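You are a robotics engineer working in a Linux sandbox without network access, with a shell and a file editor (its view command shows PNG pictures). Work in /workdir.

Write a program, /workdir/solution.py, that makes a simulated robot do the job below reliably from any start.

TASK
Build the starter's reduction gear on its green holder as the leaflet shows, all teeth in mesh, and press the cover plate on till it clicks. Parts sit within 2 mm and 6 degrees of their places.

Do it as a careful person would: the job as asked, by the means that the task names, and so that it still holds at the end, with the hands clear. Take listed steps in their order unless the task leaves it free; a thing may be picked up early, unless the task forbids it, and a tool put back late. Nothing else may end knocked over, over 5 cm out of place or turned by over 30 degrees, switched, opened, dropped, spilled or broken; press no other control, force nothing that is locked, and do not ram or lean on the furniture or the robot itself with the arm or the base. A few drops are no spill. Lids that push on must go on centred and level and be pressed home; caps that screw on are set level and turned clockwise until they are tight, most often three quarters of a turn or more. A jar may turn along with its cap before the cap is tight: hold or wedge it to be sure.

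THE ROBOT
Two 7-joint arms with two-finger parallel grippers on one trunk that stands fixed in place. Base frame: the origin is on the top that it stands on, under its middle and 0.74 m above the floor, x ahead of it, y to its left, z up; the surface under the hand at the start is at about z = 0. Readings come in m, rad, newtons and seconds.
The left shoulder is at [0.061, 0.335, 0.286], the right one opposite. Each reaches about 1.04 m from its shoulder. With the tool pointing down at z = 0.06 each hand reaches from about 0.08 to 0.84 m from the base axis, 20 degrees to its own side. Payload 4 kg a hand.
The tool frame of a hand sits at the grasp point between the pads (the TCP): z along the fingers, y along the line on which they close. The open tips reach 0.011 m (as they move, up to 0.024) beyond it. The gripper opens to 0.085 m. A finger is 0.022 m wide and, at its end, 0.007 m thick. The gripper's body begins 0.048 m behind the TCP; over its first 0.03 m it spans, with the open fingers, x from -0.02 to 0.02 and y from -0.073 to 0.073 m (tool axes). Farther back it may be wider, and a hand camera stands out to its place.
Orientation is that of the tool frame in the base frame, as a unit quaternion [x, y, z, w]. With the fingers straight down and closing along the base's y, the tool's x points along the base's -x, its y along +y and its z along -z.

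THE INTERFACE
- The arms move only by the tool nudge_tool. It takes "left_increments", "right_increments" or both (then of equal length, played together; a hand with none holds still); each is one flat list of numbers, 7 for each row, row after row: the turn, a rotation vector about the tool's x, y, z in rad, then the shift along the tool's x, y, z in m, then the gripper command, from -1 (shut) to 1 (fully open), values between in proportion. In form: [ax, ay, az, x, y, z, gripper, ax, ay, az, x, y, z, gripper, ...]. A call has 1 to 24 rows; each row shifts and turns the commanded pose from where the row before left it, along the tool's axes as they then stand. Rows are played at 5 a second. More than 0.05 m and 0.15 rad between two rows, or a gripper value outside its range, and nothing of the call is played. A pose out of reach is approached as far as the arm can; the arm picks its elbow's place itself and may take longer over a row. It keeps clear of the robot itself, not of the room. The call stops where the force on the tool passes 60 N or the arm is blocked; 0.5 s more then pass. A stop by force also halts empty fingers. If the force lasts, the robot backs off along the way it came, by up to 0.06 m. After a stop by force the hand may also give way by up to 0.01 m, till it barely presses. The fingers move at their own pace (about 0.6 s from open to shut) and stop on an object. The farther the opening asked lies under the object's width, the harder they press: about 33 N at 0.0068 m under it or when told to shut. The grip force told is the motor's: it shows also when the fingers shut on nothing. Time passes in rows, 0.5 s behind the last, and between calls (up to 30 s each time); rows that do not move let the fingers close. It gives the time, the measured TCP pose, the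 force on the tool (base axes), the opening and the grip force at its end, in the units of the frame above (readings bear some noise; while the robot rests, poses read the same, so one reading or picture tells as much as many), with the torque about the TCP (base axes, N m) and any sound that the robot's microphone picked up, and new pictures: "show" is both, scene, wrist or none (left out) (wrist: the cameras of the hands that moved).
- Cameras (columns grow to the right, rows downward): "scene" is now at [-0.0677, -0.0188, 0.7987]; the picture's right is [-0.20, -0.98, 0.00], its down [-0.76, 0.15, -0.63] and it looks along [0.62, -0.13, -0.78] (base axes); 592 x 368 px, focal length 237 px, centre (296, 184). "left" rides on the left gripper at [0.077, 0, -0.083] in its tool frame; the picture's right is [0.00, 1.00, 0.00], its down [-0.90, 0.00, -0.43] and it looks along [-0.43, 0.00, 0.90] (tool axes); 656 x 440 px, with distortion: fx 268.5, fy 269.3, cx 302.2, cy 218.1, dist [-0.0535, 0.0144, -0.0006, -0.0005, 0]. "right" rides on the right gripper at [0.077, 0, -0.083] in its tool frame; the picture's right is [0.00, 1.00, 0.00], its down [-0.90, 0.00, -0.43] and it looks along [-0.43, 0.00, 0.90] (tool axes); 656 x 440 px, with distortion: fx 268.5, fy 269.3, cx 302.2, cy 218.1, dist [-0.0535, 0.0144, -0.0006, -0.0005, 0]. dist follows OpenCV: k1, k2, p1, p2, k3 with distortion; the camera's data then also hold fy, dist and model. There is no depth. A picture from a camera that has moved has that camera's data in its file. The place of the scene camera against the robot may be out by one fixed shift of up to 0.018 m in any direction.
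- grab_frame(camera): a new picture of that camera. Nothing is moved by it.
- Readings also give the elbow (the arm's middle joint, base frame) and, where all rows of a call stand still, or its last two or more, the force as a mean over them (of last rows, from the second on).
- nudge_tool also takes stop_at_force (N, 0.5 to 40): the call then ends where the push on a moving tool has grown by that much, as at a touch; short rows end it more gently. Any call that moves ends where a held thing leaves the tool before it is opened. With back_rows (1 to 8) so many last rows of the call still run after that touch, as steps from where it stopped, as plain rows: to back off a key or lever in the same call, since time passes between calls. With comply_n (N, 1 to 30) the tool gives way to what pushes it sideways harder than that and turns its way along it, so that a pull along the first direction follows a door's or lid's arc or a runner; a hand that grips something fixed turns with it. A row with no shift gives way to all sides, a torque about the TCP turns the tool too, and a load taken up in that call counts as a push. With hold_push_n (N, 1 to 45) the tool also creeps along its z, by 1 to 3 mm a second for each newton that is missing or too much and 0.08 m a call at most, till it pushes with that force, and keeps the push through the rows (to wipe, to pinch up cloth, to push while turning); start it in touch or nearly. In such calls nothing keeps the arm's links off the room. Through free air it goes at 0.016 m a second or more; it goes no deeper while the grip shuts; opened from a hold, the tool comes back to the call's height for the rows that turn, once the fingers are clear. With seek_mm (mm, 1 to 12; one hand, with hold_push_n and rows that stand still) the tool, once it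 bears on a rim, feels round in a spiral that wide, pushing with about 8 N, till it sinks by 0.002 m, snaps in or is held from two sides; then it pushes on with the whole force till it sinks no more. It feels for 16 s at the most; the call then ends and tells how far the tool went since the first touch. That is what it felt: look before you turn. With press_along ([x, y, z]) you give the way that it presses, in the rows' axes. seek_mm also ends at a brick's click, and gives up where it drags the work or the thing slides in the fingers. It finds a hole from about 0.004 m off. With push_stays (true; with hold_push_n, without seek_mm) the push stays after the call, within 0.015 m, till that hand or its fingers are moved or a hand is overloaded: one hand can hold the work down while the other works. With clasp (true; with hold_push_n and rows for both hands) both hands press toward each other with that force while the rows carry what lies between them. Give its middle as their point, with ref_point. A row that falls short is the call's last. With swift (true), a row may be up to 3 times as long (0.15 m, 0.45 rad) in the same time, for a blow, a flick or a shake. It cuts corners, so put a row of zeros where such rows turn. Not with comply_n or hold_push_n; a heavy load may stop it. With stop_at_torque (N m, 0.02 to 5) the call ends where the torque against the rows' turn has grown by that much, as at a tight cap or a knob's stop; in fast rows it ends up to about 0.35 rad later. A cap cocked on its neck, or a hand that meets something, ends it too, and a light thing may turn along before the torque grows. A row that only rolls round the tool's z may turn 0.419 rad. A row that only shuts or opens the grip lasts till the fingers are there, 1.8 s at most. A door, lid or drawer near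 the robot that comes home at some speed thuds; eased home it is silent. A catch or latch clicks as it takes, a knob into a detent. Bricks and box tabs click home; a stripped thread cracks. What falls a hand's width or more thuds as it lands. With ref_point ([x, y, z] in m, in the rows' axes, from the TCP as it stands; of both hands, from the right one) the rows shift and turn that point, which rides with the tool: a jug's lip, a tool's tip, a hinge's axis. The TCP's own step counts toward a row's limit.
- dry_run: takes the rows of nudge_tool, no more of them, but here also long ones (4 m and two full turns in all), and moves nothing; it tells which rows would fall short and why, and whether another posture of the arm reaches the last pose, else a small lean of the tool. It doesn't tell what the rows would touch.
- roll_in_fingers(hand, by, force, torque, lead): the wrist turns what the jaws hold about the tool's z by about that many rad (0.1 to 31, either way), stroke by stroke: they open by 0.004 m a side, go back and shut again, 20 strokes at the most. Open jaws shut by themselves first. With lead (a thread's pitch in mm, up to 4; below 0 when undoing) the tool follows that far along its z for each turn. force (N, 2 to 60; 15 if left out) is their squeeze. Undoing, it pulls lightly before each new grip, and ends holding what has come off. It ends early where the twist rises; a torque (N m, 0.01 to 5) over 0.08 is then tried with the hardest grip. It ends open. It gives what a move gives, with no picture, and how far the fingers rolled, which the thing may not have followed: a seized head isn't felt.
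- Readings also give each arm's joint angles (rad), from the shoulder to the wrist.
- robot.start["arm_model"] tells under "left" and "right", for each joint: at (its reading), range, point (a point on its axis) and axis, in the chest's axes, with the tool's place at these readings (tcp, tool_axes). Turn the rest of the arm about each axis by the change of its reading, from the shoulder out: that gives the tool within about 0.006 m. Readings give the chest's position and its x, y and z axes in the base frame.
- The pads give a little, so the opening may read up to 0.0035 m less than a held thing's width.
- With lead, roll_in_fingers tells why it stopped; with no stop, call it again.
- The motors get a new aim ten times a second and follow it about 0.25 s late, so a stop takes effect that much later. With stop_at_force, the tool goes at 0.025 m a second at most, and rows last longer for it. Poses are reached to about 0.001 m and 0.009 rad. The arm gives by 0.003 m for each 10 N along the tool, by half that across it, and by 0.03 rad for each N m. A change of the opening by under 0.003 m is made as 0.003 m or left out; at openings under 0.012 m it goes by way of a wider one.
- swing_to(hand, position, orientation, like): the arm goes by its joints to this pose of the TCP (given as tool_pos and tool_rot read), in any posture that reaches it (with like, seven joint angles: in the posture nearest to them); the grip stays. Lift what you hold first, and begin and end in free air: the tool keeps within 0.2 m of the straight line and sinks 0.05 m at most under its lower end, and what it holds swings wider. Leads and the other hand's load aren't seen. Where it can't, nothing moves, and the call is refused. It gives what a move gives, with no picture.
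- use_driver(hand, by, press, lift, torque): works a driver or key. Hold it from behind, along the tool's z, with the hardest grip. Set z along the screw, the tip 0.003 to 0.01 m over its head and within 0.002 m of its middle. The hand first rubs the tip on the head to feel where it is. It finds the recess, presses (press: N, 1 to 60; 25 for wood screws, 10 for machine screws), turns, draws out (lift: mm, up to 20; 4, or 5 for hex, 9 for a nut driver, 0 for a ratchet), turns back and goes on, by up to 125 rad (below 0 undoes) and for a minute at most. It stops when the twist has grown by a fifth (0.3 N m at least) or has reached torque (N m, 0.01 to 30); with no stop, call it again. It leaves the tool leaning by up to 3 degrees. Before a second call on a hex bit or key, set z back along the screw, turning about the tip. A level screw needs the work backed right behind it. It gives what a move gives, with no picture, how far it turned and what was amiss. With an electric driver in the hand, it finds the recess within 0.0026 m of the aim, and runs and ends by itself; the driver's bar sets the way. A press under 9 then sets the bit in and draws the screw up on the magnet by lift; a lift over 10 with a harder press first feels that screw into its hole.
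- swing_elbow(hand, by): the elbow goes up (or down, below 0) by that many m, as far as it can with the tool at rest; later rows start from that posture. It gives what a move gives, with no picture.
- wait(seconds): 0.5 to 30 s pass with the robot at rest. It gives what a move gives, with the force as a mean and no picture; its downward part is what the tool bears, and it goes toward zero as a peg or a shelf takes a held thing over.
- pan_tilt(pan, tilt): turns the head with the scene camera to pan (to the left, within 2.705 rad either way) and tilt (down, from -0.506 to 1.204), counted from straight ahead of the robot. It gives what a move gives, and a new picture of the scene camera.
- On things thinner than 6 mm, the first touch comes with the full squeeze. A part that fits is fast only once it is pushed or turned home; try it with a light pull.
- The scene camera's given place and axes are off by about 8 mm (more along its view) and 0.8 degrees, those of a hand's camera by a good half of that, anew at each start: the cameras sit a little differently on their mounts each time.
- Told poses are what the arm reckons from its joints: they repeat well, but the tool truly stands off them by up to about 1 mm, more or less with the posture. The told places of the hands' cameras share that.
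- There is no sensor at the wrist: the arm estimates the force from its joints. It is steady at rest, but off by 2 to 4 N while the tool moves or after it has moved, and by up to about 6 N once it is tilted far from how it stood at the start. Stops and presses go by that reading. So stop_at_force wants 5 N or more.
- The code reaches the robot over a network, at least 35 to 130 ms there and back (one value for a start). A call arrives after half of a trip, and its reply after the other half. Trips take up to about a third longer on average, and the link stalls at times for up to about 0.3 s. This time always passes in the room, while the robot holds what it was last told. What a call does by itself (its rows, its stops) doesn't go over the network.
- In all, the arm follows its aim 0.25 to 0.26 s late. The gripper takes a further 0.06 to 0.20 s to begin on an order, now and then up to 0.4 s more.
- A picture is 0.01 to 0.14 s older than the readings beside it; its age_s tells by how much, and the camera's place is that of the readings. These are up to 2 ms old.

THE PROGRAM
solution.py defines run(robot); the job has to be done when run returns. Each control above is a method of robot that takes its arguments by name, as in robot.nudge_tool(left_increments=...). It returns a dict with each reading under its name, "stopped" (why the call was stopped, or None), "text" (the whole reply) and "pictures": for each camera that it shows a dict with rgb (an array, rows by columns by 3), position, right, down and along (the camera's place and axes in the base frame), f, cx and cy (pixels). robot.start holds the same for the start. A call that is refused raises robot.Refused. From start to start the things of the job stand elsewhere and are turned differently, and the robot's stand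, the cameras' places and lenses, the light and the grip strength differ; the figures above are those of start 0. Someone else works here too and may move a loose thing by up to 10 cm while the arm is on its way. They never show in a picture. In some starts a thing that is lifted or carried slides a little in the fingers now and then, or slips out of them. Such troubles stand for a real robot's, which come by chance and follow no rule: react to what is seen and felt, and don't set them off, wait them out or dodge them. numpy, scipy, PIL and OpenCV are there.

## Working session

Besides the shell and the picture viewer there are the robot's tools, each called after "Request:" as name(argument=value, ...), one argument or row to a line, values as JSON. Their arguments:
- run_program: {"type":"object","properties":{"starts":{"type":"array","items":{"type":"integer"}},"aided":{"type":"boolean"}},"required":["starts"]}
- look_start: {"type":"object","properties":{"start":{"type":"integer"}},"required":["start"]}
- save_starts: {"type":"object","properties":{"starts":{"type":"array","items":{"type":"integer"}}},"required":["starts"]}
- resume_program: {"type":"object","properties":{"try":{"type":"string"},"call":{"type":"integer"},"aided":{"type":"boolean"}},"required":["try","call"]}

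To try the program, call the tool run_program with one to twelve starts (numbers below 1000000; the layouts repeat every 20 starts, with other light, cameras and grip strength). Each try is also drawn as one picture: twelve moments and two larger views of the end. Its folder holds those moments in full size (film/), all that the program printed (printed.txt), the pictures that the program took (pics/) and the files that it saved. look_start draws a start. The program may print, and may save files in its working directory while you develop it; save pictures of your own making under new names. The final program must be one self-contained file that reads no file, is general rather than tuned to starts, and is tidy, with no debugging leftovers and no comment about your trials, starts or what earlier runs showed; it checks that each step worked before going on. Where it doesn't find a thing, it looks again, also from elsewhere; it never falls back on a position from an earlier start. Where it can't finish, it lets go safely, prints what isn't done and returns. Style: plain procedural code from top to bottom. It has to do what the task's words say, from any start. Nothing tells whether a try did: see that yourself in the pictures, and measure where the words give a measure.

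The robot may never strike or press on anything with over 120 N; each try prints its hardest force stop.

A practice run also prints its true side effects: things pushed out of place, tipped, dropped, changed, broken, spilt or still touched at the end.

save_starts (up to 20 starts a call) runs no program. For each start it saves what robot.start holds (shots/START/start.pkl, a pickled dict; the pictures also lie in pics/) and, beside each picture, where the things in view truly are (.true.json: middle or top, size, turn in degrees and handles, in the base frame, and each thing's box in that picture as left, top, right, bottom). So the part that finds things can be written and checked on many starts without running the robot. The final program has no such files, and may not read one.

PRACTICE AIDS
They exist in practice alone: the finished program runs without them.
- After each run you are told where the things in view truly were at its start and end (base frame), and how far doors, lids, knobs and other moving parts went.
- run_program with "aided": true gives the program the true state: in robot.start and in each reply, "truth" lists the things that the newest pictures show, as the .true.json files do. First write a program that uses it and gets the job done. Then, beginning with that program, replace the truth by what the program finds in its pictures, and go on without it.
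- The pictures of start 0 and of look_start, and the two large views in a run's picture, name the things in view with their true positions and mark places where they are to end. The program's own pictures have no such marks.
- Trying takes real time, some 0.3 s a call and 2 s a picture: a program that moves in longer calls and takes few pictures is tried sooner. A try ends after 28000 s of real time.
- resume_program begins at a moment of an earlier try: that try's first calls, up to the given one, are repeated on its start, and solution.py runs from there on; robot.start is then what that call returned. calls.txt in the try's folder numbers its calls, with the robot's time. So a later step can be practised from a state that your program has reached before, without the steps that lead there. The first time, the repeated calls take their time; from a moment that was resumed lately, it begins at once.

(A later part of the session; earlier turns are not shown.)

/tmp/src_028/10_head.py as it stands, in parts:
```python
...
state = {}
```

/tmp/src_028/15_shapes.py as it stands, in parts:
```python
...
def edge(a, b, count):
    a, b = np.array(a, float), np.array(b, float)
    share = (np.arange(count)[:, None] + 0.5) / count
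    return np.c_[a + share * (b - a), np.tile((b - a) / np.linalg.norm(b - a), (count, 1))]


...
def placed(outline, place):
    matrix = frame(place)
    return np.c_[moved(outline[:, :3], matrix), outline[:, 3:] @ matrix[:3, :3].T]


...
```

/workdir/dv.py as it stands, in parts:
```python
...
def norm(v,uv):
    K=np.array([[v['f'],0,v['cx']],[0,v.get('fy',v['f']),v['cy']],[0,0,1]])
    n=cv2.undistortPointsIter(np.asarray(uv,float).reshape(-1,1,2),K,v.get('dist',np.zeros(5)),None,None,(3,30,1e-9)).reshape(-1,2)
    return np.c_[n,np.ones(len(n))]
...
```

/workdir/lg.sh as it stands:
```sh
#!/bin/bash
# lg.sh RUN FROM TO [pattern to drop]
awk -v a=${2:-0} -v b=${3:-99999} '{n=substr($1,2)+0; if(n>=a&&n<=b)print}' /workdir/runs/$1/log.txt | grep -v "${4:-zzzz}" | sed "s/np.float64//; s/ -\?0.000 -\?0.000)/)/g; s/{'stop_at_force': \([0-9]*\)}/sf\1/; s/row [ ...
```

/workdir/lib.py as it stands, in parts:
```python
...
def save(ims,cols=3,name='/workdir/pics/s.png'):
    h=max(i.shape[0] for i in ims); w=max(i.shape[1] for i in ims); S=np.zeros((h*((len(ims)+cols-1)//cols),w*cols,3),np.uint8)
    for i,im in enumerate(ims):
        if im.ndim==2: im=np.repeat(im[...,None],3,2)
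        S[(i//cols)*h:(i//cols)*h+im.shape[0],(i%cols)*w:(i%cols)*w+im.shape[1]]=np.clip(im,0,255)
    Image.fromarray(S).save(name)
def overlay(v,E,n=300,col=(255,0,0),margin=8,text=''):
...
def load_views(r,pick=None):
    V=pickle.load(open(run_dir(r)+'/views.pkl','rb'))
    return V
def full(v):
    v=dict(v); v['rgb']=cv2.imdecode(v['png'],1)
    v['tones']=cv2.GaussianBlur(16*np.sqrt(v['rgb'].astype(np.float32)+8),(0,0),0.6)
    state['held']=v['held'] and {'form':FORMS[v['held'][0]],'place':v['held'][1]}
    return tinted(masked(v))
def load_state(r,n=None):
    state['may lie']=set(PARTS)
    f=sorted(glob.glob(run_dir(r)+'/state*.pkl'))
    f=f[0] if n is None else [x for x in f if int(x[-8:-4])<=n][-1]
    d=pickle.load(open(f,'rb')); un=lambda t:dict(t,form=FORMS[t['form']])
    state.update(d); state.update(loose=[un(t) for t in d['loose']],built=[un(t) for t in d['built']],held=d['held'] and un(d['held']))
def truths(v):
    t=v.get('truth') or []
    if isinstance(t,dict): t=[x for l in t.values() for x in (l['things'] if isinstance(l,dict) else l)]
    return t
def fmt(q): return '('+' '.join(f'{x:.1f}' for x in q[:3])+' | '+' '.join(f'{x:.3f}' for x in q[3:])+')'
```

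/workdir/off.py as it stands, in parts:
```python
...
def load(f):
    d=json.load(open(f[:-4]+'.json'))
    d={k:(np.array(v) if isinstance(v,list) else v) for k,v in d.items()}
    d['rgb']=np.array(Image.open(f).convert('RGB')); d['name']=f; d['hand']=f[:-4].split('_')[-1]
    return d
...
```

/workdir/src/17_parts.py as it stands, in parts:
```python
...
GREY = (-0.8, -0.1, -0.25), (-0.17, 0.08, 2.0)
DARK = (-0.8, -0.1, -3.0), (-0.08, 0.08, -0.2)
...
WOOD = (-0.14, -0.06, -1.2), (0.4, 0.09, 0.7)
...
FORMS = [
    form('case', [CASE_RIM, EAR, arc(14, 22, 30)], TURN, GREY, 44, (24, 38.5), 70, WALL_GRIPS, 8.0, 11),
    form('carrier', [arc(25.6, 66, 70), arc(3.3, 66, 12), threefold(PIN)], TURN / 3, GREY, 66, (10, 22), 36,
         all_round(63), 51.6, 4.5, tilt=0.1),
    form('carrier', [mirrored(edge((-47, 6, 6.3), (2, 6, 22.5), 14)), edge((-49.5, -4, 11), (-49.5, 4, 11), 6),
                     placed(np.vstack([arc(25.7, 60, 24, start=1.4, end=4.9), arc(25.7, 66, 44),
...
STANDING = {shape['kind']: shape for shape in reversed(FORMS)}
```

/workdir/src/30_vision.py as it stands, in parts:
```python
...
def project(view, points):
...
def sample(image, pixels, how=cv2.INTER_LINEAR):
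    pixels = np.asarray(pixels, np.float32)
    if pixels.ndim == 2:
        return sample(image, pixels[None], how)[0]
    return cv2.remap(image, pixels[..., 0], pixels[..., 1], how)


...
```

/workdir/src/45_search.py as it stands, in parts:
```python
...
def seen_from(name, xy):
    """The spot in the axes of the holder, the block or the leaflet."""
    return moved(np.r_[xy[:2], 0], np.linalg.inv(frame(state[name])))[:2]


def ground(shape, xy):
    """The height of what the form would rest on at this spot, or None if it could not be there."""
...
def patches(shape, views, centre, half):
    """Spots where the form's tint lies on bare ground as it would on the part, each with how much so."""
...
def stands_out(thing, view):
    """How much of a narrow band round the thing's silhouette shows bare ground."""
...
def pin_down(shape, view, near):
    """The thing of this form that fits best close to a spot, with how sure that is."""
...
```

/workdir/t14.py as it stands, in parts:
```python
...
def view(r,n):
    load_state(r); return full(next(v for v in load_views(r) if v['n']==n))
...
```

```bash
cd /workdir && W=200 ./lg.sh 029_start12 330 580 "refine\|move grasp\|press_home\|insert" | head -60
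```

```text
[330] choose planet (left, (174.2 -340.8 29.7 | 1.047 0.600 0.000), 1)
[332] revisit planet (170.4 -347.4 -0.5 | 0.000) -> (planet, (171.3 -347.2 -0.3 | 0.068), (0.97))
[333] DRY left hand would fall short: row 6, 7, 8 (row 6: the arm would meet the other arm; short by 0.028 m and 0.0 rad; no clear posture reaches the last pose from here; it does 
[334] DRY left hand would fall short: row 3, 4, 5 (row 3: the arm would meet the other arm; short by 0.009 m and 0.192 rad; no clear posture reaches the last pose from here; it doe
[335] DRY left hand would fall short: row 6, 7, 8 (row 6: the arm would meet the other arm; short by 0.02 m and 0.0 rad; no clear posture reaches the last pose from here; it does w
[336] choose planet (left, (174.6 -340.4 29.9 | 1.115 0.600 0.000), 1)
[343] grasp None w 16.5 (10.7 -0.0 -29.2 | -1.126 -0.287 0.536)
[345] ABOUT (174.5 -340.9 140.4 | 1.115 0.601 -0.001) planet(328,69)0.77
[346] choose planet (left, (328.1 69.5 30.9 | 1.047), 0)
[348] revisit planet (328.1 69.5 -0.4 | 0.000) -> (planet, (330.8 70.6 -0.2 | -0.109), (0.89))
[349] choose planet (left, (330.8 70.6 31.1 | 1.287), 0)
[356] grasp None w 24.4 (-0.4 -0.0 -31.5 | -1.396 -0.000 0.002)
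[369] press True
[371] gear [ 0.02 -0.23  0.    0.  ] pin 1.069 planet mark 2.56 seen 1.00 absent planet 0.11
[371] BUILT planet True real 1090
[415] STOCK {left: array([257.75, -40.03,  -0.32,   0.  ]), right: array([256.43, -40.07,  -0.48,   0.  ])} [384.43 233.58   0.     1.56] [441.42  30.76   0.     0.04]
[415] planet(170,-348)0.93 sun(383,193)0.72 cover(309,-187)0.81
[418] DRY left hand would fall short: row 10, 11, 12 (row 10: the arm would meet the other arm; short by 0.053 m and 0.0 rad; no clear posture reaches the last pose from here; it d
[422] choose planet (right, (178.0 -348.4 29.7 | -3.142 -0.600 0.000), 1)
[424] revisit planet (170.4 -348.4 -0.5 | 0.000) -> (planet, (169.8 -348.1 -0.4 | 0.090), (0.93))
[432] choose planet (right, (177.1 -350.1 29.8 | -3.401 -0.600 0.000), 1)
[439] grasp None w 24.4 (-11.0 0.0 -28.8 | -2.726 -0.559 -0.230)
[441] DRY right hand would fall short: row 3, 4, 5 (row 3: joint 1 at its end (1 is at the shoulder); short by 0.096 m and 0.017 rad; another posture of the arm reaches the last po
[442] DRY right hand would fall short: row 5, 6, 7 (row 5: joint 1 at its end (1 is at the shoulder); short by 0.093 m and 0.0 rad; another posture of the arm reaches the last pose
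[443] DRY right hand would fall short: row 3, 4, 5 (row 3: joint 1 at its end (1 is at the shoulder); short by 0.141 m and 0.017 rad; another posture of the arm reaches the last po
[444] DRY right hand would fall short: row 5, 6, 7 (row 5: joint 1 at its end (1 is at the shoulder); short by 0.139 m and 0.0 rad; another posture of the arm reaches the last pose
[445] DRY right hand would fall short: row 3, 4, 5 (row 3: joint 1 at its end (1 is at the shoulder); short by 0.132 m and 0.017 rad; another posture of the arm reaches the last po
[446] DRY right hand would fall short: row 5, 6, 7 (row 5: joint 1 at its end (1 is at the shoulder); short by 0.126 m and 0.0 rad; another posture of the arm reaches the last pose
[447] DRY right hand would fall short: row 3, 4, 5 (row 3: joint 1 at its end (1 is at the shoulder); short by 0.155 m and 0.035 rad; another posture of the arm reaches the last po
[448] DRY right hand would fall short: row 5, 6, 7 (row 5: joint 1 at its end (1 is at the shoulder); short by 0.157 m and 0.0 rad; another posture of the arm reaches the last pose
[449] DRY right hand would fall short: row 3, 4, 5 (row 3: joint 1 at its end (1 is at the shoulder); short by 0.124 m and 0.017 rad; another posture of the arm reaches the last po
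[450] DRY right hand would fall short: row 5, 6, 7 (row 5: joint 1 at its end (1 is at the shoulder); short by 0.116 m and 0.0 rad; another posture of the arm reaches the last pose
[451] DRY right hand would fall short: row 3, 4, 5 (row 3: joint 1 at its end (1 is at the shoulder); short by 0.169 m and 0.035 rad; another posture of the arm reaches the last po
[452] DRY right hand would fall short: row 5, 6, 7 (row 5: joint 1 at its end (1 is at the shoulder); short by 0.177 m and 0.0 rad; another posture of the arm reaches the last pose
[453] DRY right hand would fall short: row 3, 4, 5 (row 3: joint 1 at its end (1 is at the shoulder); short by 0.178 m and 0.035 rad; another posture of the arm reaches the last po
[454] DRY right hand would fall short: row 5, 6, 7 (row 5: joint 1 at its end (1 is at the shoulder); short by 0.171 m and 0.0 rad; another posture of the arm reaches the last pose
[455] DRY right hand would fall short: row 3, 4, 5 (row 3: joint 1 at its end (1 is at the shoulder); short by 0.168 m and 0.017 rad; another posture of the arm reaches the last po
[456] DRY right hand would fall short: row 5, 6, 7 (row 5: joint 1 at its end (1 is at the shoulder); short by 0.158 m and 0.0 rad; another posture of the arm reaches the last pose
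[457] DRY right hand would fall short: row 3, 4, 5 (row 3: joint 1 at its end (1 is at the shoulder); short by 0.189 m and 0.035 rad; another posture of the arm reaches the last po
[458] DRY right hand would fall short: row 5, 6, 7 (row 5: joint 1 at its end (1 is at the shoulder); short by 0.187 m and 0.0 rad; another posture of the arm reaches the last pose
[459] DRY right hand would fall short: row 3, 4, 5 (row 3: joint 1 at its end (1 is at the shoulder); short by 0.161 m and 0.017 rad; another posture of the arm reaches the last po
[460] DRY right hand would fall short: row 5, 6, 7 (row 5: joint 1 at its end (1 is at the shoulder); short by 0.15 m and 0.0 rad; another posture of the arm reaches the last pose)
[461] DRY right hand would fall short: row 3, 4, 5 (row 3: joint 1 at its end (1 is at the shoulder); short by 0.202 m and 0.035 rad; another posture of the arm reaches the last po
[462] DRY right hand would fall short: row 5, 6, 7 (row 5: joint 1 at its end (1 is at the shoulder); short by 0.205 m and 0.0 rad; another posture of the arm reaches the last pose
[463] DRY right hand would fall short: row 3, 4, 5 (row 3: joint 1 at its end (1 is at the shoulder); short by 0.213 m and 0.035 rad; another posture of the arm reaches the last po
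[464] DRY right hand would fall short: row 5, 6, 7 (row 5: joint 1 at its end (1 is at the shoulder); short by 0.204 m and 0.0 rad; another posture of the arm reaches the last pose
[465] DRY right hand would fall short: row 3, 4, 5 (row 3: joint 1 at its end (1 is at the shoulder); short by 0.204 m and 0.035 rad; another posture of the arm reaches the last po
[466] DRY right hand would fall short: row 5, 6, 7 (row 5: joint 1 at its end (1 is at the shoulder); short by 0.191 m and 0.0 rad; another posture of the arm reaches the last pose
[467] DRY right hand would fall short: row 3, 4, 5 (row 3: joint 1 at its end (1 is at the shoulder); short by 0.221 m and 0.035 rad; another posture of the arm reaches the last po
[468] DRY right hand would fall short: row 5, 6, 7 (row 5: joint 1 at its end (1 is at the shoulder); short by 0.218 m and 0.0 rad; another posture of the arm reaches the last pose
[469] DRY right hand would fall short: row 3, 4, 5 (row 3: joint 1 at its end (1 is at the shoulder); short by 0.236 m and 0.035 rad; another posture of the arm reaches the last po
[470] DRY right hand would fall short: row 5, 6, 7 (row 5: joint 1 at its end (1 is at the shoulder); short by 0.235 m and 0.0 rad; another posture of the arm reaches the last pose
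[471] DRY right hand would fall short: row 3, 4, 5 (row 3: joint 1 at its end (1 is at the shoulder); short by 0.24 m and 0.035 rad; another posture of the arm reaches the last pos
[472] DRY right hand would fall short: row 5, 6, 7 (row 5: joint 1 at its end (1 is at the shoulder); short by 0.225 m and 0.0 rad; another posture of the arm reaches the last pose
[473] DRY right hand would fall short: row 3, 4, 5 (row 3: joint 1 at its end (1 is at the shoulder); short by 0.119 m and 0.017 rad; another posture of the arm reaches the last po
[474] DRY right hand would fall short: row 5, 6, 7 (row 5: joint 1 at its end (1 is at the shoulder); short by 0.111 m and 0.0 rad; another posture of the arm reaches the last pose
[475] DRY right hand would fall short: row 3, 4, 5 (row 3: joint 1 at its end (1 is at the shoulder); short by 0.198 m and 0.297 rad; another posture of the arm reaches the last po
[476] DRY right hand would fall short: row 4, 5, 6, 7 (row 4: joint 1 at its end (1 is at the shoulder); short by 0.0 m and 0.419 rad; another posture of the arm reaches the last p
[477] DRY right hand would fall short: row 3, 4, 5 (row 3: joint 1 at its end (1 is at the shoulder); short by 0.236 m and 0.332 rad; another posture of the arm reaches the last po
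[478] DRY right hand would fall short: row 4, 5, 6, 7 (row 4: joint 1 at its end (1 is at the shoulder); short by 0.0 m and 0.419 rad; another posture of the arm reaches the last p
```

```bash
cd /workdir && W=170 ./lg.sh 029_start12 500 600 "refine\|move grasp\|press_home\|insert\|DRY" | head -40; grep -n "^43[6-9] \|^440 \|^50[3-9] \|^51[0-9] " runs/029_start12/joints.txt | cut -c1-170; python - <<'E'
import pickle
d=pickle.load(open('/workdir/shots/0/start.pkl','rb'))
for h in ('left','right'):
    m=d['arm_model'][h]
    print(h, type(m), m.keys() if isinstance(m,dict) else len(m))
print(d['arm_model']['right'])
E
```

```text
[503] HEARD thud
[504] PUT DOWN
[550] STOCK {left: array([257.75, -40.03,  -0.32,   0.  ]), right: array([256.43, -40.07,  -0.48,   0.  ])} [384.43 233.58   0.     1.56] [441.42  30.76   0.     0.04]
[550] planet(170,-348)0.93 sun(383,193)0.78 cover(309,-187)0.83
[553] choose planet (left, (173.5 -341.2 29.7 | 1.047 0.600 0.000), 1)
[555] revisit planet (169.7 -347.8 -0.5 | 0.000) -> (planet, (170.3 -348.1 -0.3 | 0.094), (0.96))
[559] choose planet (left, (173.5 -341.2 29.9 | 1.142 0.600 0.000), 1)
[566] grasp None w 24.4 (10.5 -0.0 -29.2 | -1.125 -0.285 0.532)
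[570] move put_down l (70.1 -174.5 35.6 | 1.051 0.599 0.003) e (-0.8 -0.3 -0.2 | 0.004 0.003 0.003) F [1.4, -0.7, 1.2] w 24.4 sf9  
[571] move put_down l (70.5 -174.7 28.8 | 1.050 0.598 0.001) e (-0.4 -0.5 0.0 | 0.003 0.001 0.001) F [-0.3, 0.1, 3.4] w 24.4 sf6  
[573] PUT DOWN
[574] choose planet (left, (67.0 -180.9 31.0 | 0.698), 0)
[576] revisit planet (67.0 -180.9 -0.3 | 0.000) -> (planet, (66.1 -181.2 -0.2 | 0.010), (0.65))
[577] choose planet (left, (66.1 -181.2 31.1 | 0.708), 0)
[584] grasp None w 24.4 (-0.4 0.0 -32.0 | -0.698 0.002 -0.001)
[599] press True
305:436 r grasp (176.8 -350.0 28.9 | -3.401 -0.600 0.002) [ 2.4  -0.86  2.53  2.39  0.6   0.75 -0.7 ] [ 0.3  -0.53  0.56]
306:437 r grasp (176.8 -350.0 28.9 | -3.401 -0.600 0.002) [ 2.4  -0.85  2.53  2.39  0.6   0.75 -0.7 ] [ 0.3  -0.53  0.56]
307:438 r grasp (176.8 -350.0 36.8 | -3.400 -0.599 0.002) [ 2.38 -0.83  2.5   2.39  0.58  0.77 -0.68] [ 0.3  -0.53  0.57]
308:439 r grasp (177.3 -349.9 139.6 | -3.401 -0.601 0.005) [ 2.18 -0.53  2.24  2.33  0.3   1.1  -0.48] [ 0.19 -0.49  0.65]
309:440 r put_down (177.3 -349.9 139.6 | -3.400 -0.597 0.002) [ 2.18 -0.53  2.24  2.33  0.3   1.1  -0.48] [ 0.19 -0.49  0.65]
310:503 r withdraw (177.3 -349.9 139.5 | -3.401 -0.600 0.002) [ 2.18 -0.53  2.24  2.33  0.3   1.1  -0.48] [ 0.19 -0.49  0.65]
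311:504 r withdraw (176.9 -350.0 159.7 | -3.400 -0.599 0.002) [ 2.13 -0.47  2.19  2.31  0.26  1.17 -0.44] [ 0.17 -0.48  0.66]
312:506 r go (270.5 -118.8 237.0 | -0.802 -0.154 0.002) [ 2.89 -0.64  1.38  2.06  0.74  1.42  0.55] [ 0.3  -0.38  0.63]
313:507 r go (303.7 -34.0 265.7 | 0.138 0.004 0.004) [ 3.06 -0.81  1.42  1.77  0.8   1.54  1.54] [ 0.36 -0.34  0.58]
314:509 r go (317.0 -87.6 140.1 | -0.656 -0.001 0.003) [ 2.96 -0.79  1.74  2.09  0.9   1.1   0.81] [ 0.35 -0.37  0.59]
315:511 r go (279.4 -145.0 264.9 | -1.358 -0.002 0.001) [ 2.44 -0.44  1.33  2.03  0.46  1.26  0.5 ] [ 0.2  -0.43  0.67]
316:513 r go (247.4 -54.7 139.9 | -2.152 -0.001 0.002) [ 1.82  0.5   1.17  2.15 -0.61  0.88  0.71] [ 0.02 -0.13  0.65]
317:514 ELBOW right [ 1.82  0.5   1.17  2.15 -0.61  0.88  0.71] [ 1.28  0.31  0.38  2.13 -0.17  0.72  0.21] [0.2 0.1 0.2] None 2.5
318:516 r go (210.1 -48.8 265.1 | -2.957 0.002 -0.004) [ 1.52  0.07  0.48  1.94 -0.04  1.14 -0.84] [ 0.07 -0.3   0.7 ]
319:518 r go (193.6 3.9 139.9 | -3.759 -0.001 0.003) [ 1.6   0.38  0.54  2.05 -0.28  0.78 -1.51] [ 0.06 -0.17  0.68]
left <class 'dict'> dict_keys(['at', 'range', 'point', 'axis', 'slides', 'tcp', 'tool_axes'])
right <class 'dict'> dict_keys(['at', 'range', 'point', 'axis', 'slides', 'tcp', 'tool_axes'])
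{'at': [-0.71314, 0.56217, -1.35734, 1.53938, 0.55065, 1.48178, 2.48168], 'range': [[-3.05433, 3.05433], [-2.19911, 2.19911], [-3.05433, 3.05433], [0.03491, 2.53073], [-3.05433, 3.05433], [-2.04204, 2.04204], [-3.05433, 3.05433]], 'point': [[0.06, -0.33, -0.1283], [0.0565, -0.3341, 0.0], [0.1371, -0.4123, 0.178], [0.2188, -0.4812, 0.3593], [0.3798, -0.3494, 0.3447], [0.4631, -0.2846, 0.3355], [0.4634, -0.2842, 0.1681]], 'axis': [[0.0, 0.0, 1.0], [0.6543, 0.7563, 0.0], [-0.4032, 0.3488, -0.8461], [-0.4868, 0.7012, 0.521], [-0.7872, -0.6106, 0.0863], [-0.6129, 0.7901, -0.0003], [-0.0022, -0.0013, 1.0]], 'slides': [False, False, False, False, False, False, False], 'tcp': [0.4637, -0.2841, 0.026], 'tool_axes': [[-1.0, 0.0001, -0.0022], [0.0001, 1.0, 0.0013], [0.0022, 0.0013, -1.0]]}
```

```bash
cd /workdir && awk '$1>=412 && $1<=435' runs/029_start12/joints.txt | cut -c1-150; for s in 1 2 3 4 5 6 7 8 12 14 17 18; do echo -n "$s: flipped "; grep -v ELBOW runs/029_start$s/joints.txt | sed 's/\[ */[/g' | awk -F'[' '{split($2,a," "); if(a[2]<0)n++; if(a[1]>2.6||a[1]<-2.6)m++} END{print n+0, m+0, NR}'; done; python lay.py 2>/dev/null | head -24
```

```text
413 r go (339.8 -329.7 264.2 | -2.700 -0.004 -0.001) [ 0.65 -0.04  0.64  2.03  0.02  1.14  0.42] [ 0.06 -0.34  0.71]
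415 r go (298.6 -397.0 264.9 | -1.565 0.006 0.000) [ 0.84 -0.21  0.95  2.11  0.18  1.16  1.6 ] [ 0.01 -0.4   0.7 ]
417 r go (166.8 -710.1 209.4 | -3.234 0.002 -0.000) [ 1.1  -0.44  2.18  1.85  0.41  1.07  0.83] [-0.01 -0.49  0.67]
419 ELBOW left [-0.45  0.54  1.26  1.85 -0.56  1.17  1.8 ] [-0.75  0.36  0.75  1.84 -0.28  1.04  1.5 ] [0.  0.4 0.2] None 2.1000000000000227
421 l go (163.0 711.0 210.3 | 3.248 0.000 -0.002) [-0.75  0.36  0.75  1.84 -0.28  1.04  1.5 ] [0.17 0.44 0.68]
424 r go (263.7 -292.9 203.9 | -5.745 -0.001 0.002) [ 2.03  0.31  2.21  2.35 -0.29  1.   -2.23] [ 0.02 -0.2   0.69]
425 ELBOW right [ 2.03  0.31  2.21  2.35 -0.29  1.   -2.23] [ 2.5   0.17  2.54  2.34 -0.12  0.94 -2.49] [-0.9 -0.5  0.8] None 2.1000000000000227
427 r go (166.6 -710.6 211.4 | -3.238 0.004 -0.000) [ 1.1  -0.44  2.18  1.84  0.41  1.07  0.83] [-0.01 -0.49  0.67]
429 ELBOW left [-0.75  0.36  0.75  1.84 -0.28  1.04  1.5 ] [-0.94  0.32  0.48  1.83 -0.17  1.02  1.38] [-0.2  0.2  0.1] None 1.6000000000000227
431 l go (163.9 711.6 210.0 | 3.248 0.000 -0.002) [-0.94  0.33  0.48  1.83 -0.17  1.02  1.38] [0.14 0.44 0.68]
434 r go (176.5 -350.0 119.2 | -3.401 -0.601 0.005) [ 2.23 -0.59  2.29  2.35  0.35  1.03 -0.53] [ 0.21 -0.5   0.64]
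435 r grasp (176.6 -349.7 47.3 | -3.401 -0.600 0.002) [ 2.36 -0.81  2.47  2.39  0.56  0.81 -0.67] [ 0.29 -0.53  0.58]
1: flipped 40 0 517
2: flipped 33 0 168
3: flipped 19 3 358
4: flipped 4 0 357
5: flipped 6 0 424
6: flipped 4 0 143
7: flipped 5 0 347
8: flipped 54 0 347
12: flipped 40 5 398
14: flipped 4 0 333
17: flipped 4 0 315
18: flipped 5 0 185
```

```bash
cd /workdir && cat > t21.py <<'E'
from lib import *
M=pickle.load(open('/workdir/shots/0/start.pkl','rb'))['arm_model']['right']
def fk(j):
    p=np.array(M['tcp']); A=np.array(M['tool_axes']).T; e=np.array(M['point'][3])
    for k in range(6,-1,-1):
        R=Rotation.from_rotvec(np.array(M['axis'][k])*(j[k]-M['at'][k])); c=np.array(M['point'][k])
        p=R.apply(p-c)+c; A=R.as_matrix()@A
    return p*1000+[0,0,285.6],A
if __name__=='__main__':
  for j in ([2.18,-0.53,2.24,2.33,0.3,1.1,-0.48],[1.1,-0.44,2.18,1.85,0.41,1.07,0.83],[2.03,0.31,2.21,2.35,-0.29,1.,-2.23],[2.96,-0.79,1.74,2.09,0.9,1.1,0.81]):
    j=np.array(j); k=j.copy(); k[0]-=np.pi; k[2]-=np.pi; k[1]*=-1
    print(j)
    for s in np.linspace(0,1,7):
        p,A=fk(j+s*(k-j)); print('  ',p.round(0),'lean %.2f'%np.arccos(-A[2,2]))
E
python t21.py
```

```text
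[ 2.18 -0.53  2.24  2.33  0.3   1.1  -0.48]
   [ 178. -349.  140.] lean 0.60
   [ 213. -372.  176.] lean 0.32
   [ 221. -399.  202.] lean 0.22
   [ 211. -417.  202.] lean 0.38
   [ 188. -420.  179.] lean 0.53
   [ 164. -401.  151.] lean 0.60
   [ 159. -363.  140.] lean 0.60
[ 1.1  -0.44  2.18  1.85  0.41  1.07  0.83]
   [ 166. -708.  209.] lean 0.00
   [ 151. -722.  300.] lean 0.23
   [ 146. -719.  349.] lean 0.38
   [ 148. -717.  339.] lean 0.44
   [ 146. -716.  285.] lean 0.39
   [ 142. -707.  227.] lean 0.23
   [ 145. -697.  209.] lean 0.00
[ 2.03  0.31  2.21  2.35 -0.29  1.   -2.23]
   [ 263. -293.  204.] lean 0.00
   [ 251. -296.  178.] lean 0.16
   [ 244. -289.  176.] lean 0.27
   [ 246. -284.  190.] lean 0.31
   [ 248. -286.  209.] lean 0.27
   [ 248. -293.  217.] lean 0.16
   [ 242. -304.  204.] lean 0.00
[ 2.96 -0.79  1.74  2.09  0.9   1.1   0.81]
   [318. -90. 139.] lean 0.00
   [ 374. -108.  284.] lean 0.41
   [ 373. -120.  358.] lean 0.69
   [ 369. -111.  332.] lean 0.79
   [ 366. -117.  236.] lean 0.69
   [ 338. -129.  147.] lean 0.41
   [ 314. -113.  139.] lean 0.00
```

```bash
cd /workdir && cat > t22.py <<'E'
from lib import *
ims=[]
for r in ['029_start18','029_start5','029_start3','029_start7','029_start14','029_start12']:
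    V=load_views(r); k=0
    for i,v in enumerate(V):
        if v['who'][1]=='grasp' or v['who'][0]=='grasp':
            ts=[t for t in truths(v) if t['name']=='gear damper' and np.linalg.norm(np.array(t['centre'][:2])*1000-v['tool'][:2])<15]
            if ts and (ts[0]['tilt']>5 or k<1):
                k+=1; t=ts[0]; print(r,v['n'],t)
                for w in (V[i-1],v):
                    w=full(w); c=np.array(t['centre'])*1000
                    E=np.array([c+[a,b,0] for a in(-11,11) for b in (-11,11)])
                    ims.append(overlay(w,E,200,None,2,f"{r[4:]} {w['n']} t{t['tilt']}"))
save(ims,6)
E
python t22.py
```

```text
029_start18 89 {'name': 'gear damper', 'centre': [0.215, 0.151, 0.007], 'size': [0.008, 0.016, 0.014], 'yaw': -74.0, 'tilt': 0, 'foot_top_z': [0.0, 0.014]}
029_start18 181 {'name': 'gear damper', 'centre': [0.147, -0.161, 0.008], 'size': [0.008, 0.016, 0.014], 'yaw': 162.0, 'tilt': 90, 'foot_top_z': [0.0, 0.016]}
029_start5 124 {'name': 'gear damper', 'centre': [0.328, -0.13, 0.007], 'size': [0.008, 0.016, 0.014], 'yaw': -154.0, 'tilt': 0, 'foot_top_z': [0.0, 0.014]}
029_start3 109 {'name': 'gear damper', 'centre': [0.137, 0.039, 0.007], 'size': [0.008, 0.016, 0.014], 'yaw': 119.0, 'tilt': 0, 'foot_top_z': [0.0, 0.014]}
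029_start3 191 {'name': 'gear damper', 'centre': [0.244, -0.264, 0.004], 'size': [0.008, 0.016, 0.014], 'yaw': 44.0, 'tilt': 90, 'foot_top_z': [0.0, 0.008]}
029_start7 107 {'name': 'gear damper', 'centre': [0.438, -0.195, 0.007], 'size': [0.008, 0.016, 0.014], 'yaw': 33.0, 'tilt': 0, 'foot_top_z': [0.0, 0.014]}
029_start14 108 {'name': 'gear damper', 'centre': [0.239, -0.011, 0.007], 'size': [0.008, 0.016, 0.014], 'yaw': -112.0, 'tilt': 0, 'foot_top_z': [0.0, 0.014]}
029_start12 112 {'name': 'gear damper', 'centre': [0.33, -0.287, 0.007], 'size': [0.008, 0.016, 0.014], 'yaw': 136.0, 'tilt': 0, 'foot_top_z': [0.0, 0.014]}
```

View /workdir/pics/s.png

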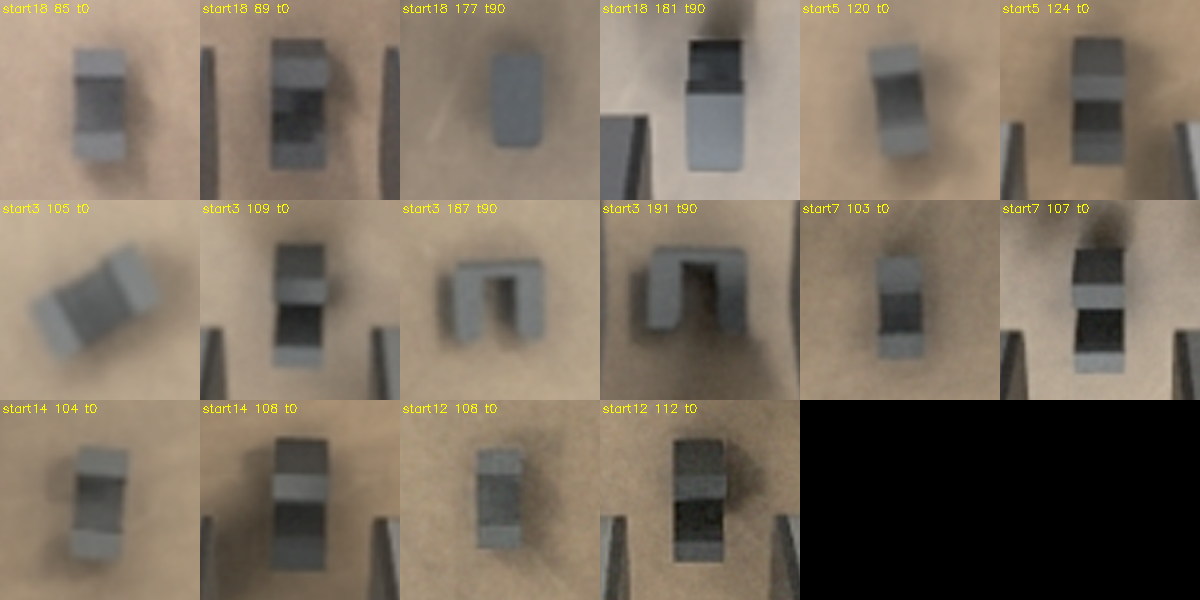

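```bash
cd /workdir && W=150 ./lg.sh 029_start3 150 195 "refine\|move \|insert" | head -20; cat > t23.py <<'E'
from lib import *
load_state('029_start1',380); state['loose']=[t for t in state['loose'] if t['form']['kind']!='sun']
V=[full(v) for v in load_views('029_start1') if v['n'] in (395,398)]
sh=[f for f in FORMS if f['kind']=='sun'][1]
print(state['block'],ground(sh,np.array([501,226])),seen_from('block',[501,226]),seen_from('leaflet',[501,226]))
ims=[]
for vs in ([V[0]],[V[1]],V):
    print([(round(s,2),p.round()) for s,p in patches(sh,vs,np.array([462,160]),260)][:4])
for v in V:
    t=pin_down(sh,v,np.array([501,226,0.])); print(fmt(t['place']),t['sure'],stands_out(t,v))
    ims.append(overlay(v,placed(sh['outline'],t['place']),300,margin=20))
    m=np.dstack([cv2.inRange(v['tints'],*k) for k in (WOOD,GREY,DARK)]); ims.append(overlay(dict(v,rgb=m),placed(sh['outline'],t['place']),300,None,margin=20))
save(ims,4)
E
python t23.py
```

```text
[156] press True
[158] gear [ 0.03 -0.13  0.    0.  ] pin 0.681 damper mark 0.91 seen 1.00 absent damper 0.31
[158] BUILT damper True real 618
[159] choose damper (left, (187.9 -295.7 32.1 | 2.725), 0)
[161] revisit damper (187.9 -295.7 -0.9 | 1.155) -> (damper, (184.4 -299.0 -0.6 | 1.009), (0.88))
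[165] choose damper (right, (190.7 -302.9 31.3 | -3.704 -0.600 0.000), 1)
[168] revisit damper (184.4 -299.0 -0.6 | 1.009) -> (damper, (185.1 -297.5 -0.9 | 1.036), (0.68))
[169] choose damper (right, (191.5 -301.3 31.1 | -3.676 -0.600 0.000), 1)
[174] grasp None w 19.9 None
[176] revisit damper (185.1 -297.5 -0.9 | 1.036) -> None
[181] ABOUT (185.1 -297.5 -0.9 | 1.036) damper(256,449)0.68 damper-lying(244,-264)0.76
[184] choose damper-lying (left, (254.0 -254.4 26.0 | 0.733 0.800 0.000), 1)
[187] revisit damper-lying (243.8 -263.6 -0.9 | 0.733) -> (damper-lying, (243.9 -264.3 -0.6 | 0.784), (0.74))
[188] choose damper-lying (left, (253.5 -254.6 26.3 | 0.784 0.800 0.000), 1)
[195] grasp None w 16.0 (9.5 0.0 -28.1 | -0.000 -0.798 0.000)
[463.35 199.99   0.     1.56] 0 [ 26.41 -37.37] [-38.74 239.59]
[(np.float32(0.49), array([510., 236.,   0.]))]
[(np.float32(0.81), array([272., -92.,   0.])), (np.float32(0.79), array([404., -82.,   6.])), (np.float32(0.63), array([502., 220.,   0.]))]
[(np.float32(0.81), array([272., -92.,   0.])), (np.float32(0.79), array([404., -82.,   6.])), (np.float32(0.57), array([668., 214.,   0.])), (np.float32(0.49), array([502., 222.,   0.]))]
(508.7 222.0 -0.6 | 1.665 0.000 0.000) 0.500458669666919 0.9882629107981221
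(502.4 226.7 -0.6 | 4.667 0.000 0.000) 0.6135267345312065 0.9812734082397003
```

View /workdir/pics/s.png

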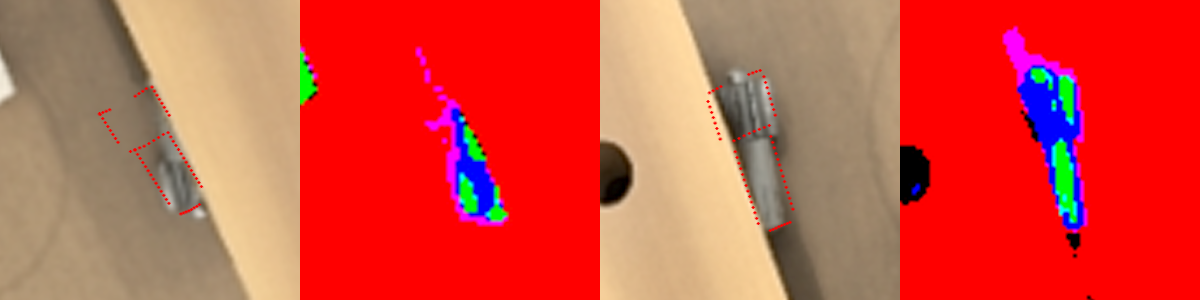

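```bash
cd /workdir && W=170 ./lg.sh 029_start3 159 177 | head -20; awk '$1>=159 && $1<=176' runs/029_start3/joints.txt | cut -c1-70; python - <<'E'
from lib import *
for v in load_views('029_start3'):
    if 155<v['n']<182: print(v['n'],[(t['centre'],t['tilt']) for t in truths(v) if t['name']=='gear damper' and t['centre'][2]<0.05])
E
```

```text
[159] choose damper (left, (187.9 -295.7 32.1 | 2.725), 0)
[161] revisit damper (187.9 -295.7 -0.9 | 1.155) -> (damper, (184.4 -299.0 -0.6 | 1.009), (0.88))
[165] choose damper (right, (190.7 -302.9 31.3 | -3.704 -0.600 0.000), 1)
[168] revisit damper (184.4 -299.0 -0.6 | 1.009) -> (damper, (185.1 -297.5 -0.9 | 1.036), (0.68))
[169] choose damper (right, (191.5 -301.3 31.1 | -3.676 -0.600 0.000), 1)
[172] move grasp r (191.3 -301.1 51.1 | -3.678 -0.600 0.001) e (-0.2 0.2 0.5 | -0.002 -0.000 0.001) F [-0.9, -0.2, -0.2] w 19.9 sf12  
[172] refine 1 (0.3 0.8 0.0 | 0.055) 0.09
[174] grasp None w 19.9 None
[176] revisit damper (185.1 -297.5 -0.9 | 1.036) -> None
161 l go (234.6 -234.2 134.8 | 0.926 0.002 -0.004) [ 1.03  0.87 -0.52 
163 l go (490.1 493.1 209.4 | 2.394 -0.001 0.003) [-0.47  0.46 -0.16  
164 l go (164.7 710.7 209.0 | 3.244 -0.000 0.004) [-1.16  0.31  0.18  
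166 ELBOW right [-0.68  0.38  0.85  1.84 -0.32  1.06  1.55] [-0.8   0.
168 r go (193.6 -192.2 205.8 | -4.799 -0.001 0.001) [ 0.27 -0.15 -0.44
171 r go (190.9 -301.1 120.7 | -3.676 -0.600 -0.000) [ 0.04  0.43  0.3
172 r grasp (191.3 -301.1 51.1 | -3.678 -0.600 0.001) [-0.03  0.66  0.
173 r withdraw (191.4 -301.1 51.2 | -3.675 -0.598 -0.001) [-0.03  0.66
174 r withdraw (191.3 -301.3 135.6 | -3.678 -0.598 0.000) [ 0.04  0.39
176 r go (191.9 -191.0 204.8 | -4.777 -0.003 0.000) [-0.26 -0.22 -0.85
158 [([0.185, -0.299, 0.007], 0)]
161 [([0.185, -0.299, 0.007], 0)]
168 [([0.185, -0.299, 0.007], 0)]
172 [([0.244, -0.264, 0.004], 90)]
176 [([0.244, -0.264, 0.004], 90)]
178 [([0.244, -0.264, 0.004], 90)]
181 [([0.244, -0.264, 0.004], 90)]
```

```bash
cd /workdir && cat > t24.py <<'E'
from lib import *
sh=STANDING['damper']
def slot(view,place):
    light=[sample(view['tints'][...,2],project(view,placed(edge((-2,y,14),(2,y,14),5),place)[:,:3])).mean() for y in (-6.2,-1.5,0,1.5,6.2)]
    return np.array(light)
for r in sorted(glob.glob('runs/029_*'))+['runs/028_start9']:
    r=r[5:]; load_state(r); V=load_views(r); out=[]
    for i,v in enumerate(V):
        if v['who'][0]=='grasp' or v['who'][1]=='grasp':
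            ts=[t for t in truths(v) if t['name']=='gear damper' and np.linalg.norm(np.array(t['centre'][:2])*1000-v['tool'][:2])<15]
            if ts and ts[0]['centre'][2]>0.006:
                w=full(V[i-1]); t=pin_down(sh,w,np.r_[np.array(ts[0]['centre'][:2])*1000,0]); l=slot(w,t['place'])
                out.append('%.2f/%.2f%s'%(min(l[0],l[4])-l[1:4].min(),(l[0]+l[4])/2-l[1:4].mean(),'*'*(ts[0]['tilt']>5)))
    print(r,out)
E
python t24.py
```

```text
029_start1 ['0.36/0.33', '0.53/0.52', '0.50/0.46']
029_start12 ['0.38/0.36', '0.86/0.74', '0.58/0.55']
029_start14 ['0.58/0.45', '0.60/0.55', '0.42/0.34']
029_start17 ['0.32/0.31', '0.79/0.65', '0.61/0.58']
029_start18 ['0.49/0.45', '0.95/0.72', '0.56/0.46', '0.73/0.63', '-0.02/-0.02*']
029_start2 ['0.47/0.42', '0.88/0.78']
029_start3 ['0.43/0.42', '0.35/0.32', '0.21/0.21']
029_start4 ['0.64/0.51', '0.61/0.58', '0.50/0.44']
029_start5 ['0.71/0.59', '0.85/0.67', '0.45/0.40', '0.32/0.31']
029_start6 ['0.27/0.26', '0.37/0.34', '0.59/0.56']
029_start7 ['0.81/0.70', '0.44/0.39', '0.44/0.43', '0.46/0.41']
029_start8 ['0.40/0.40', '0.57/0.54', '0.88/0.82']
028_start9 ['0.37/0.30', '0.58/0.59', '0.24/0.23']
```

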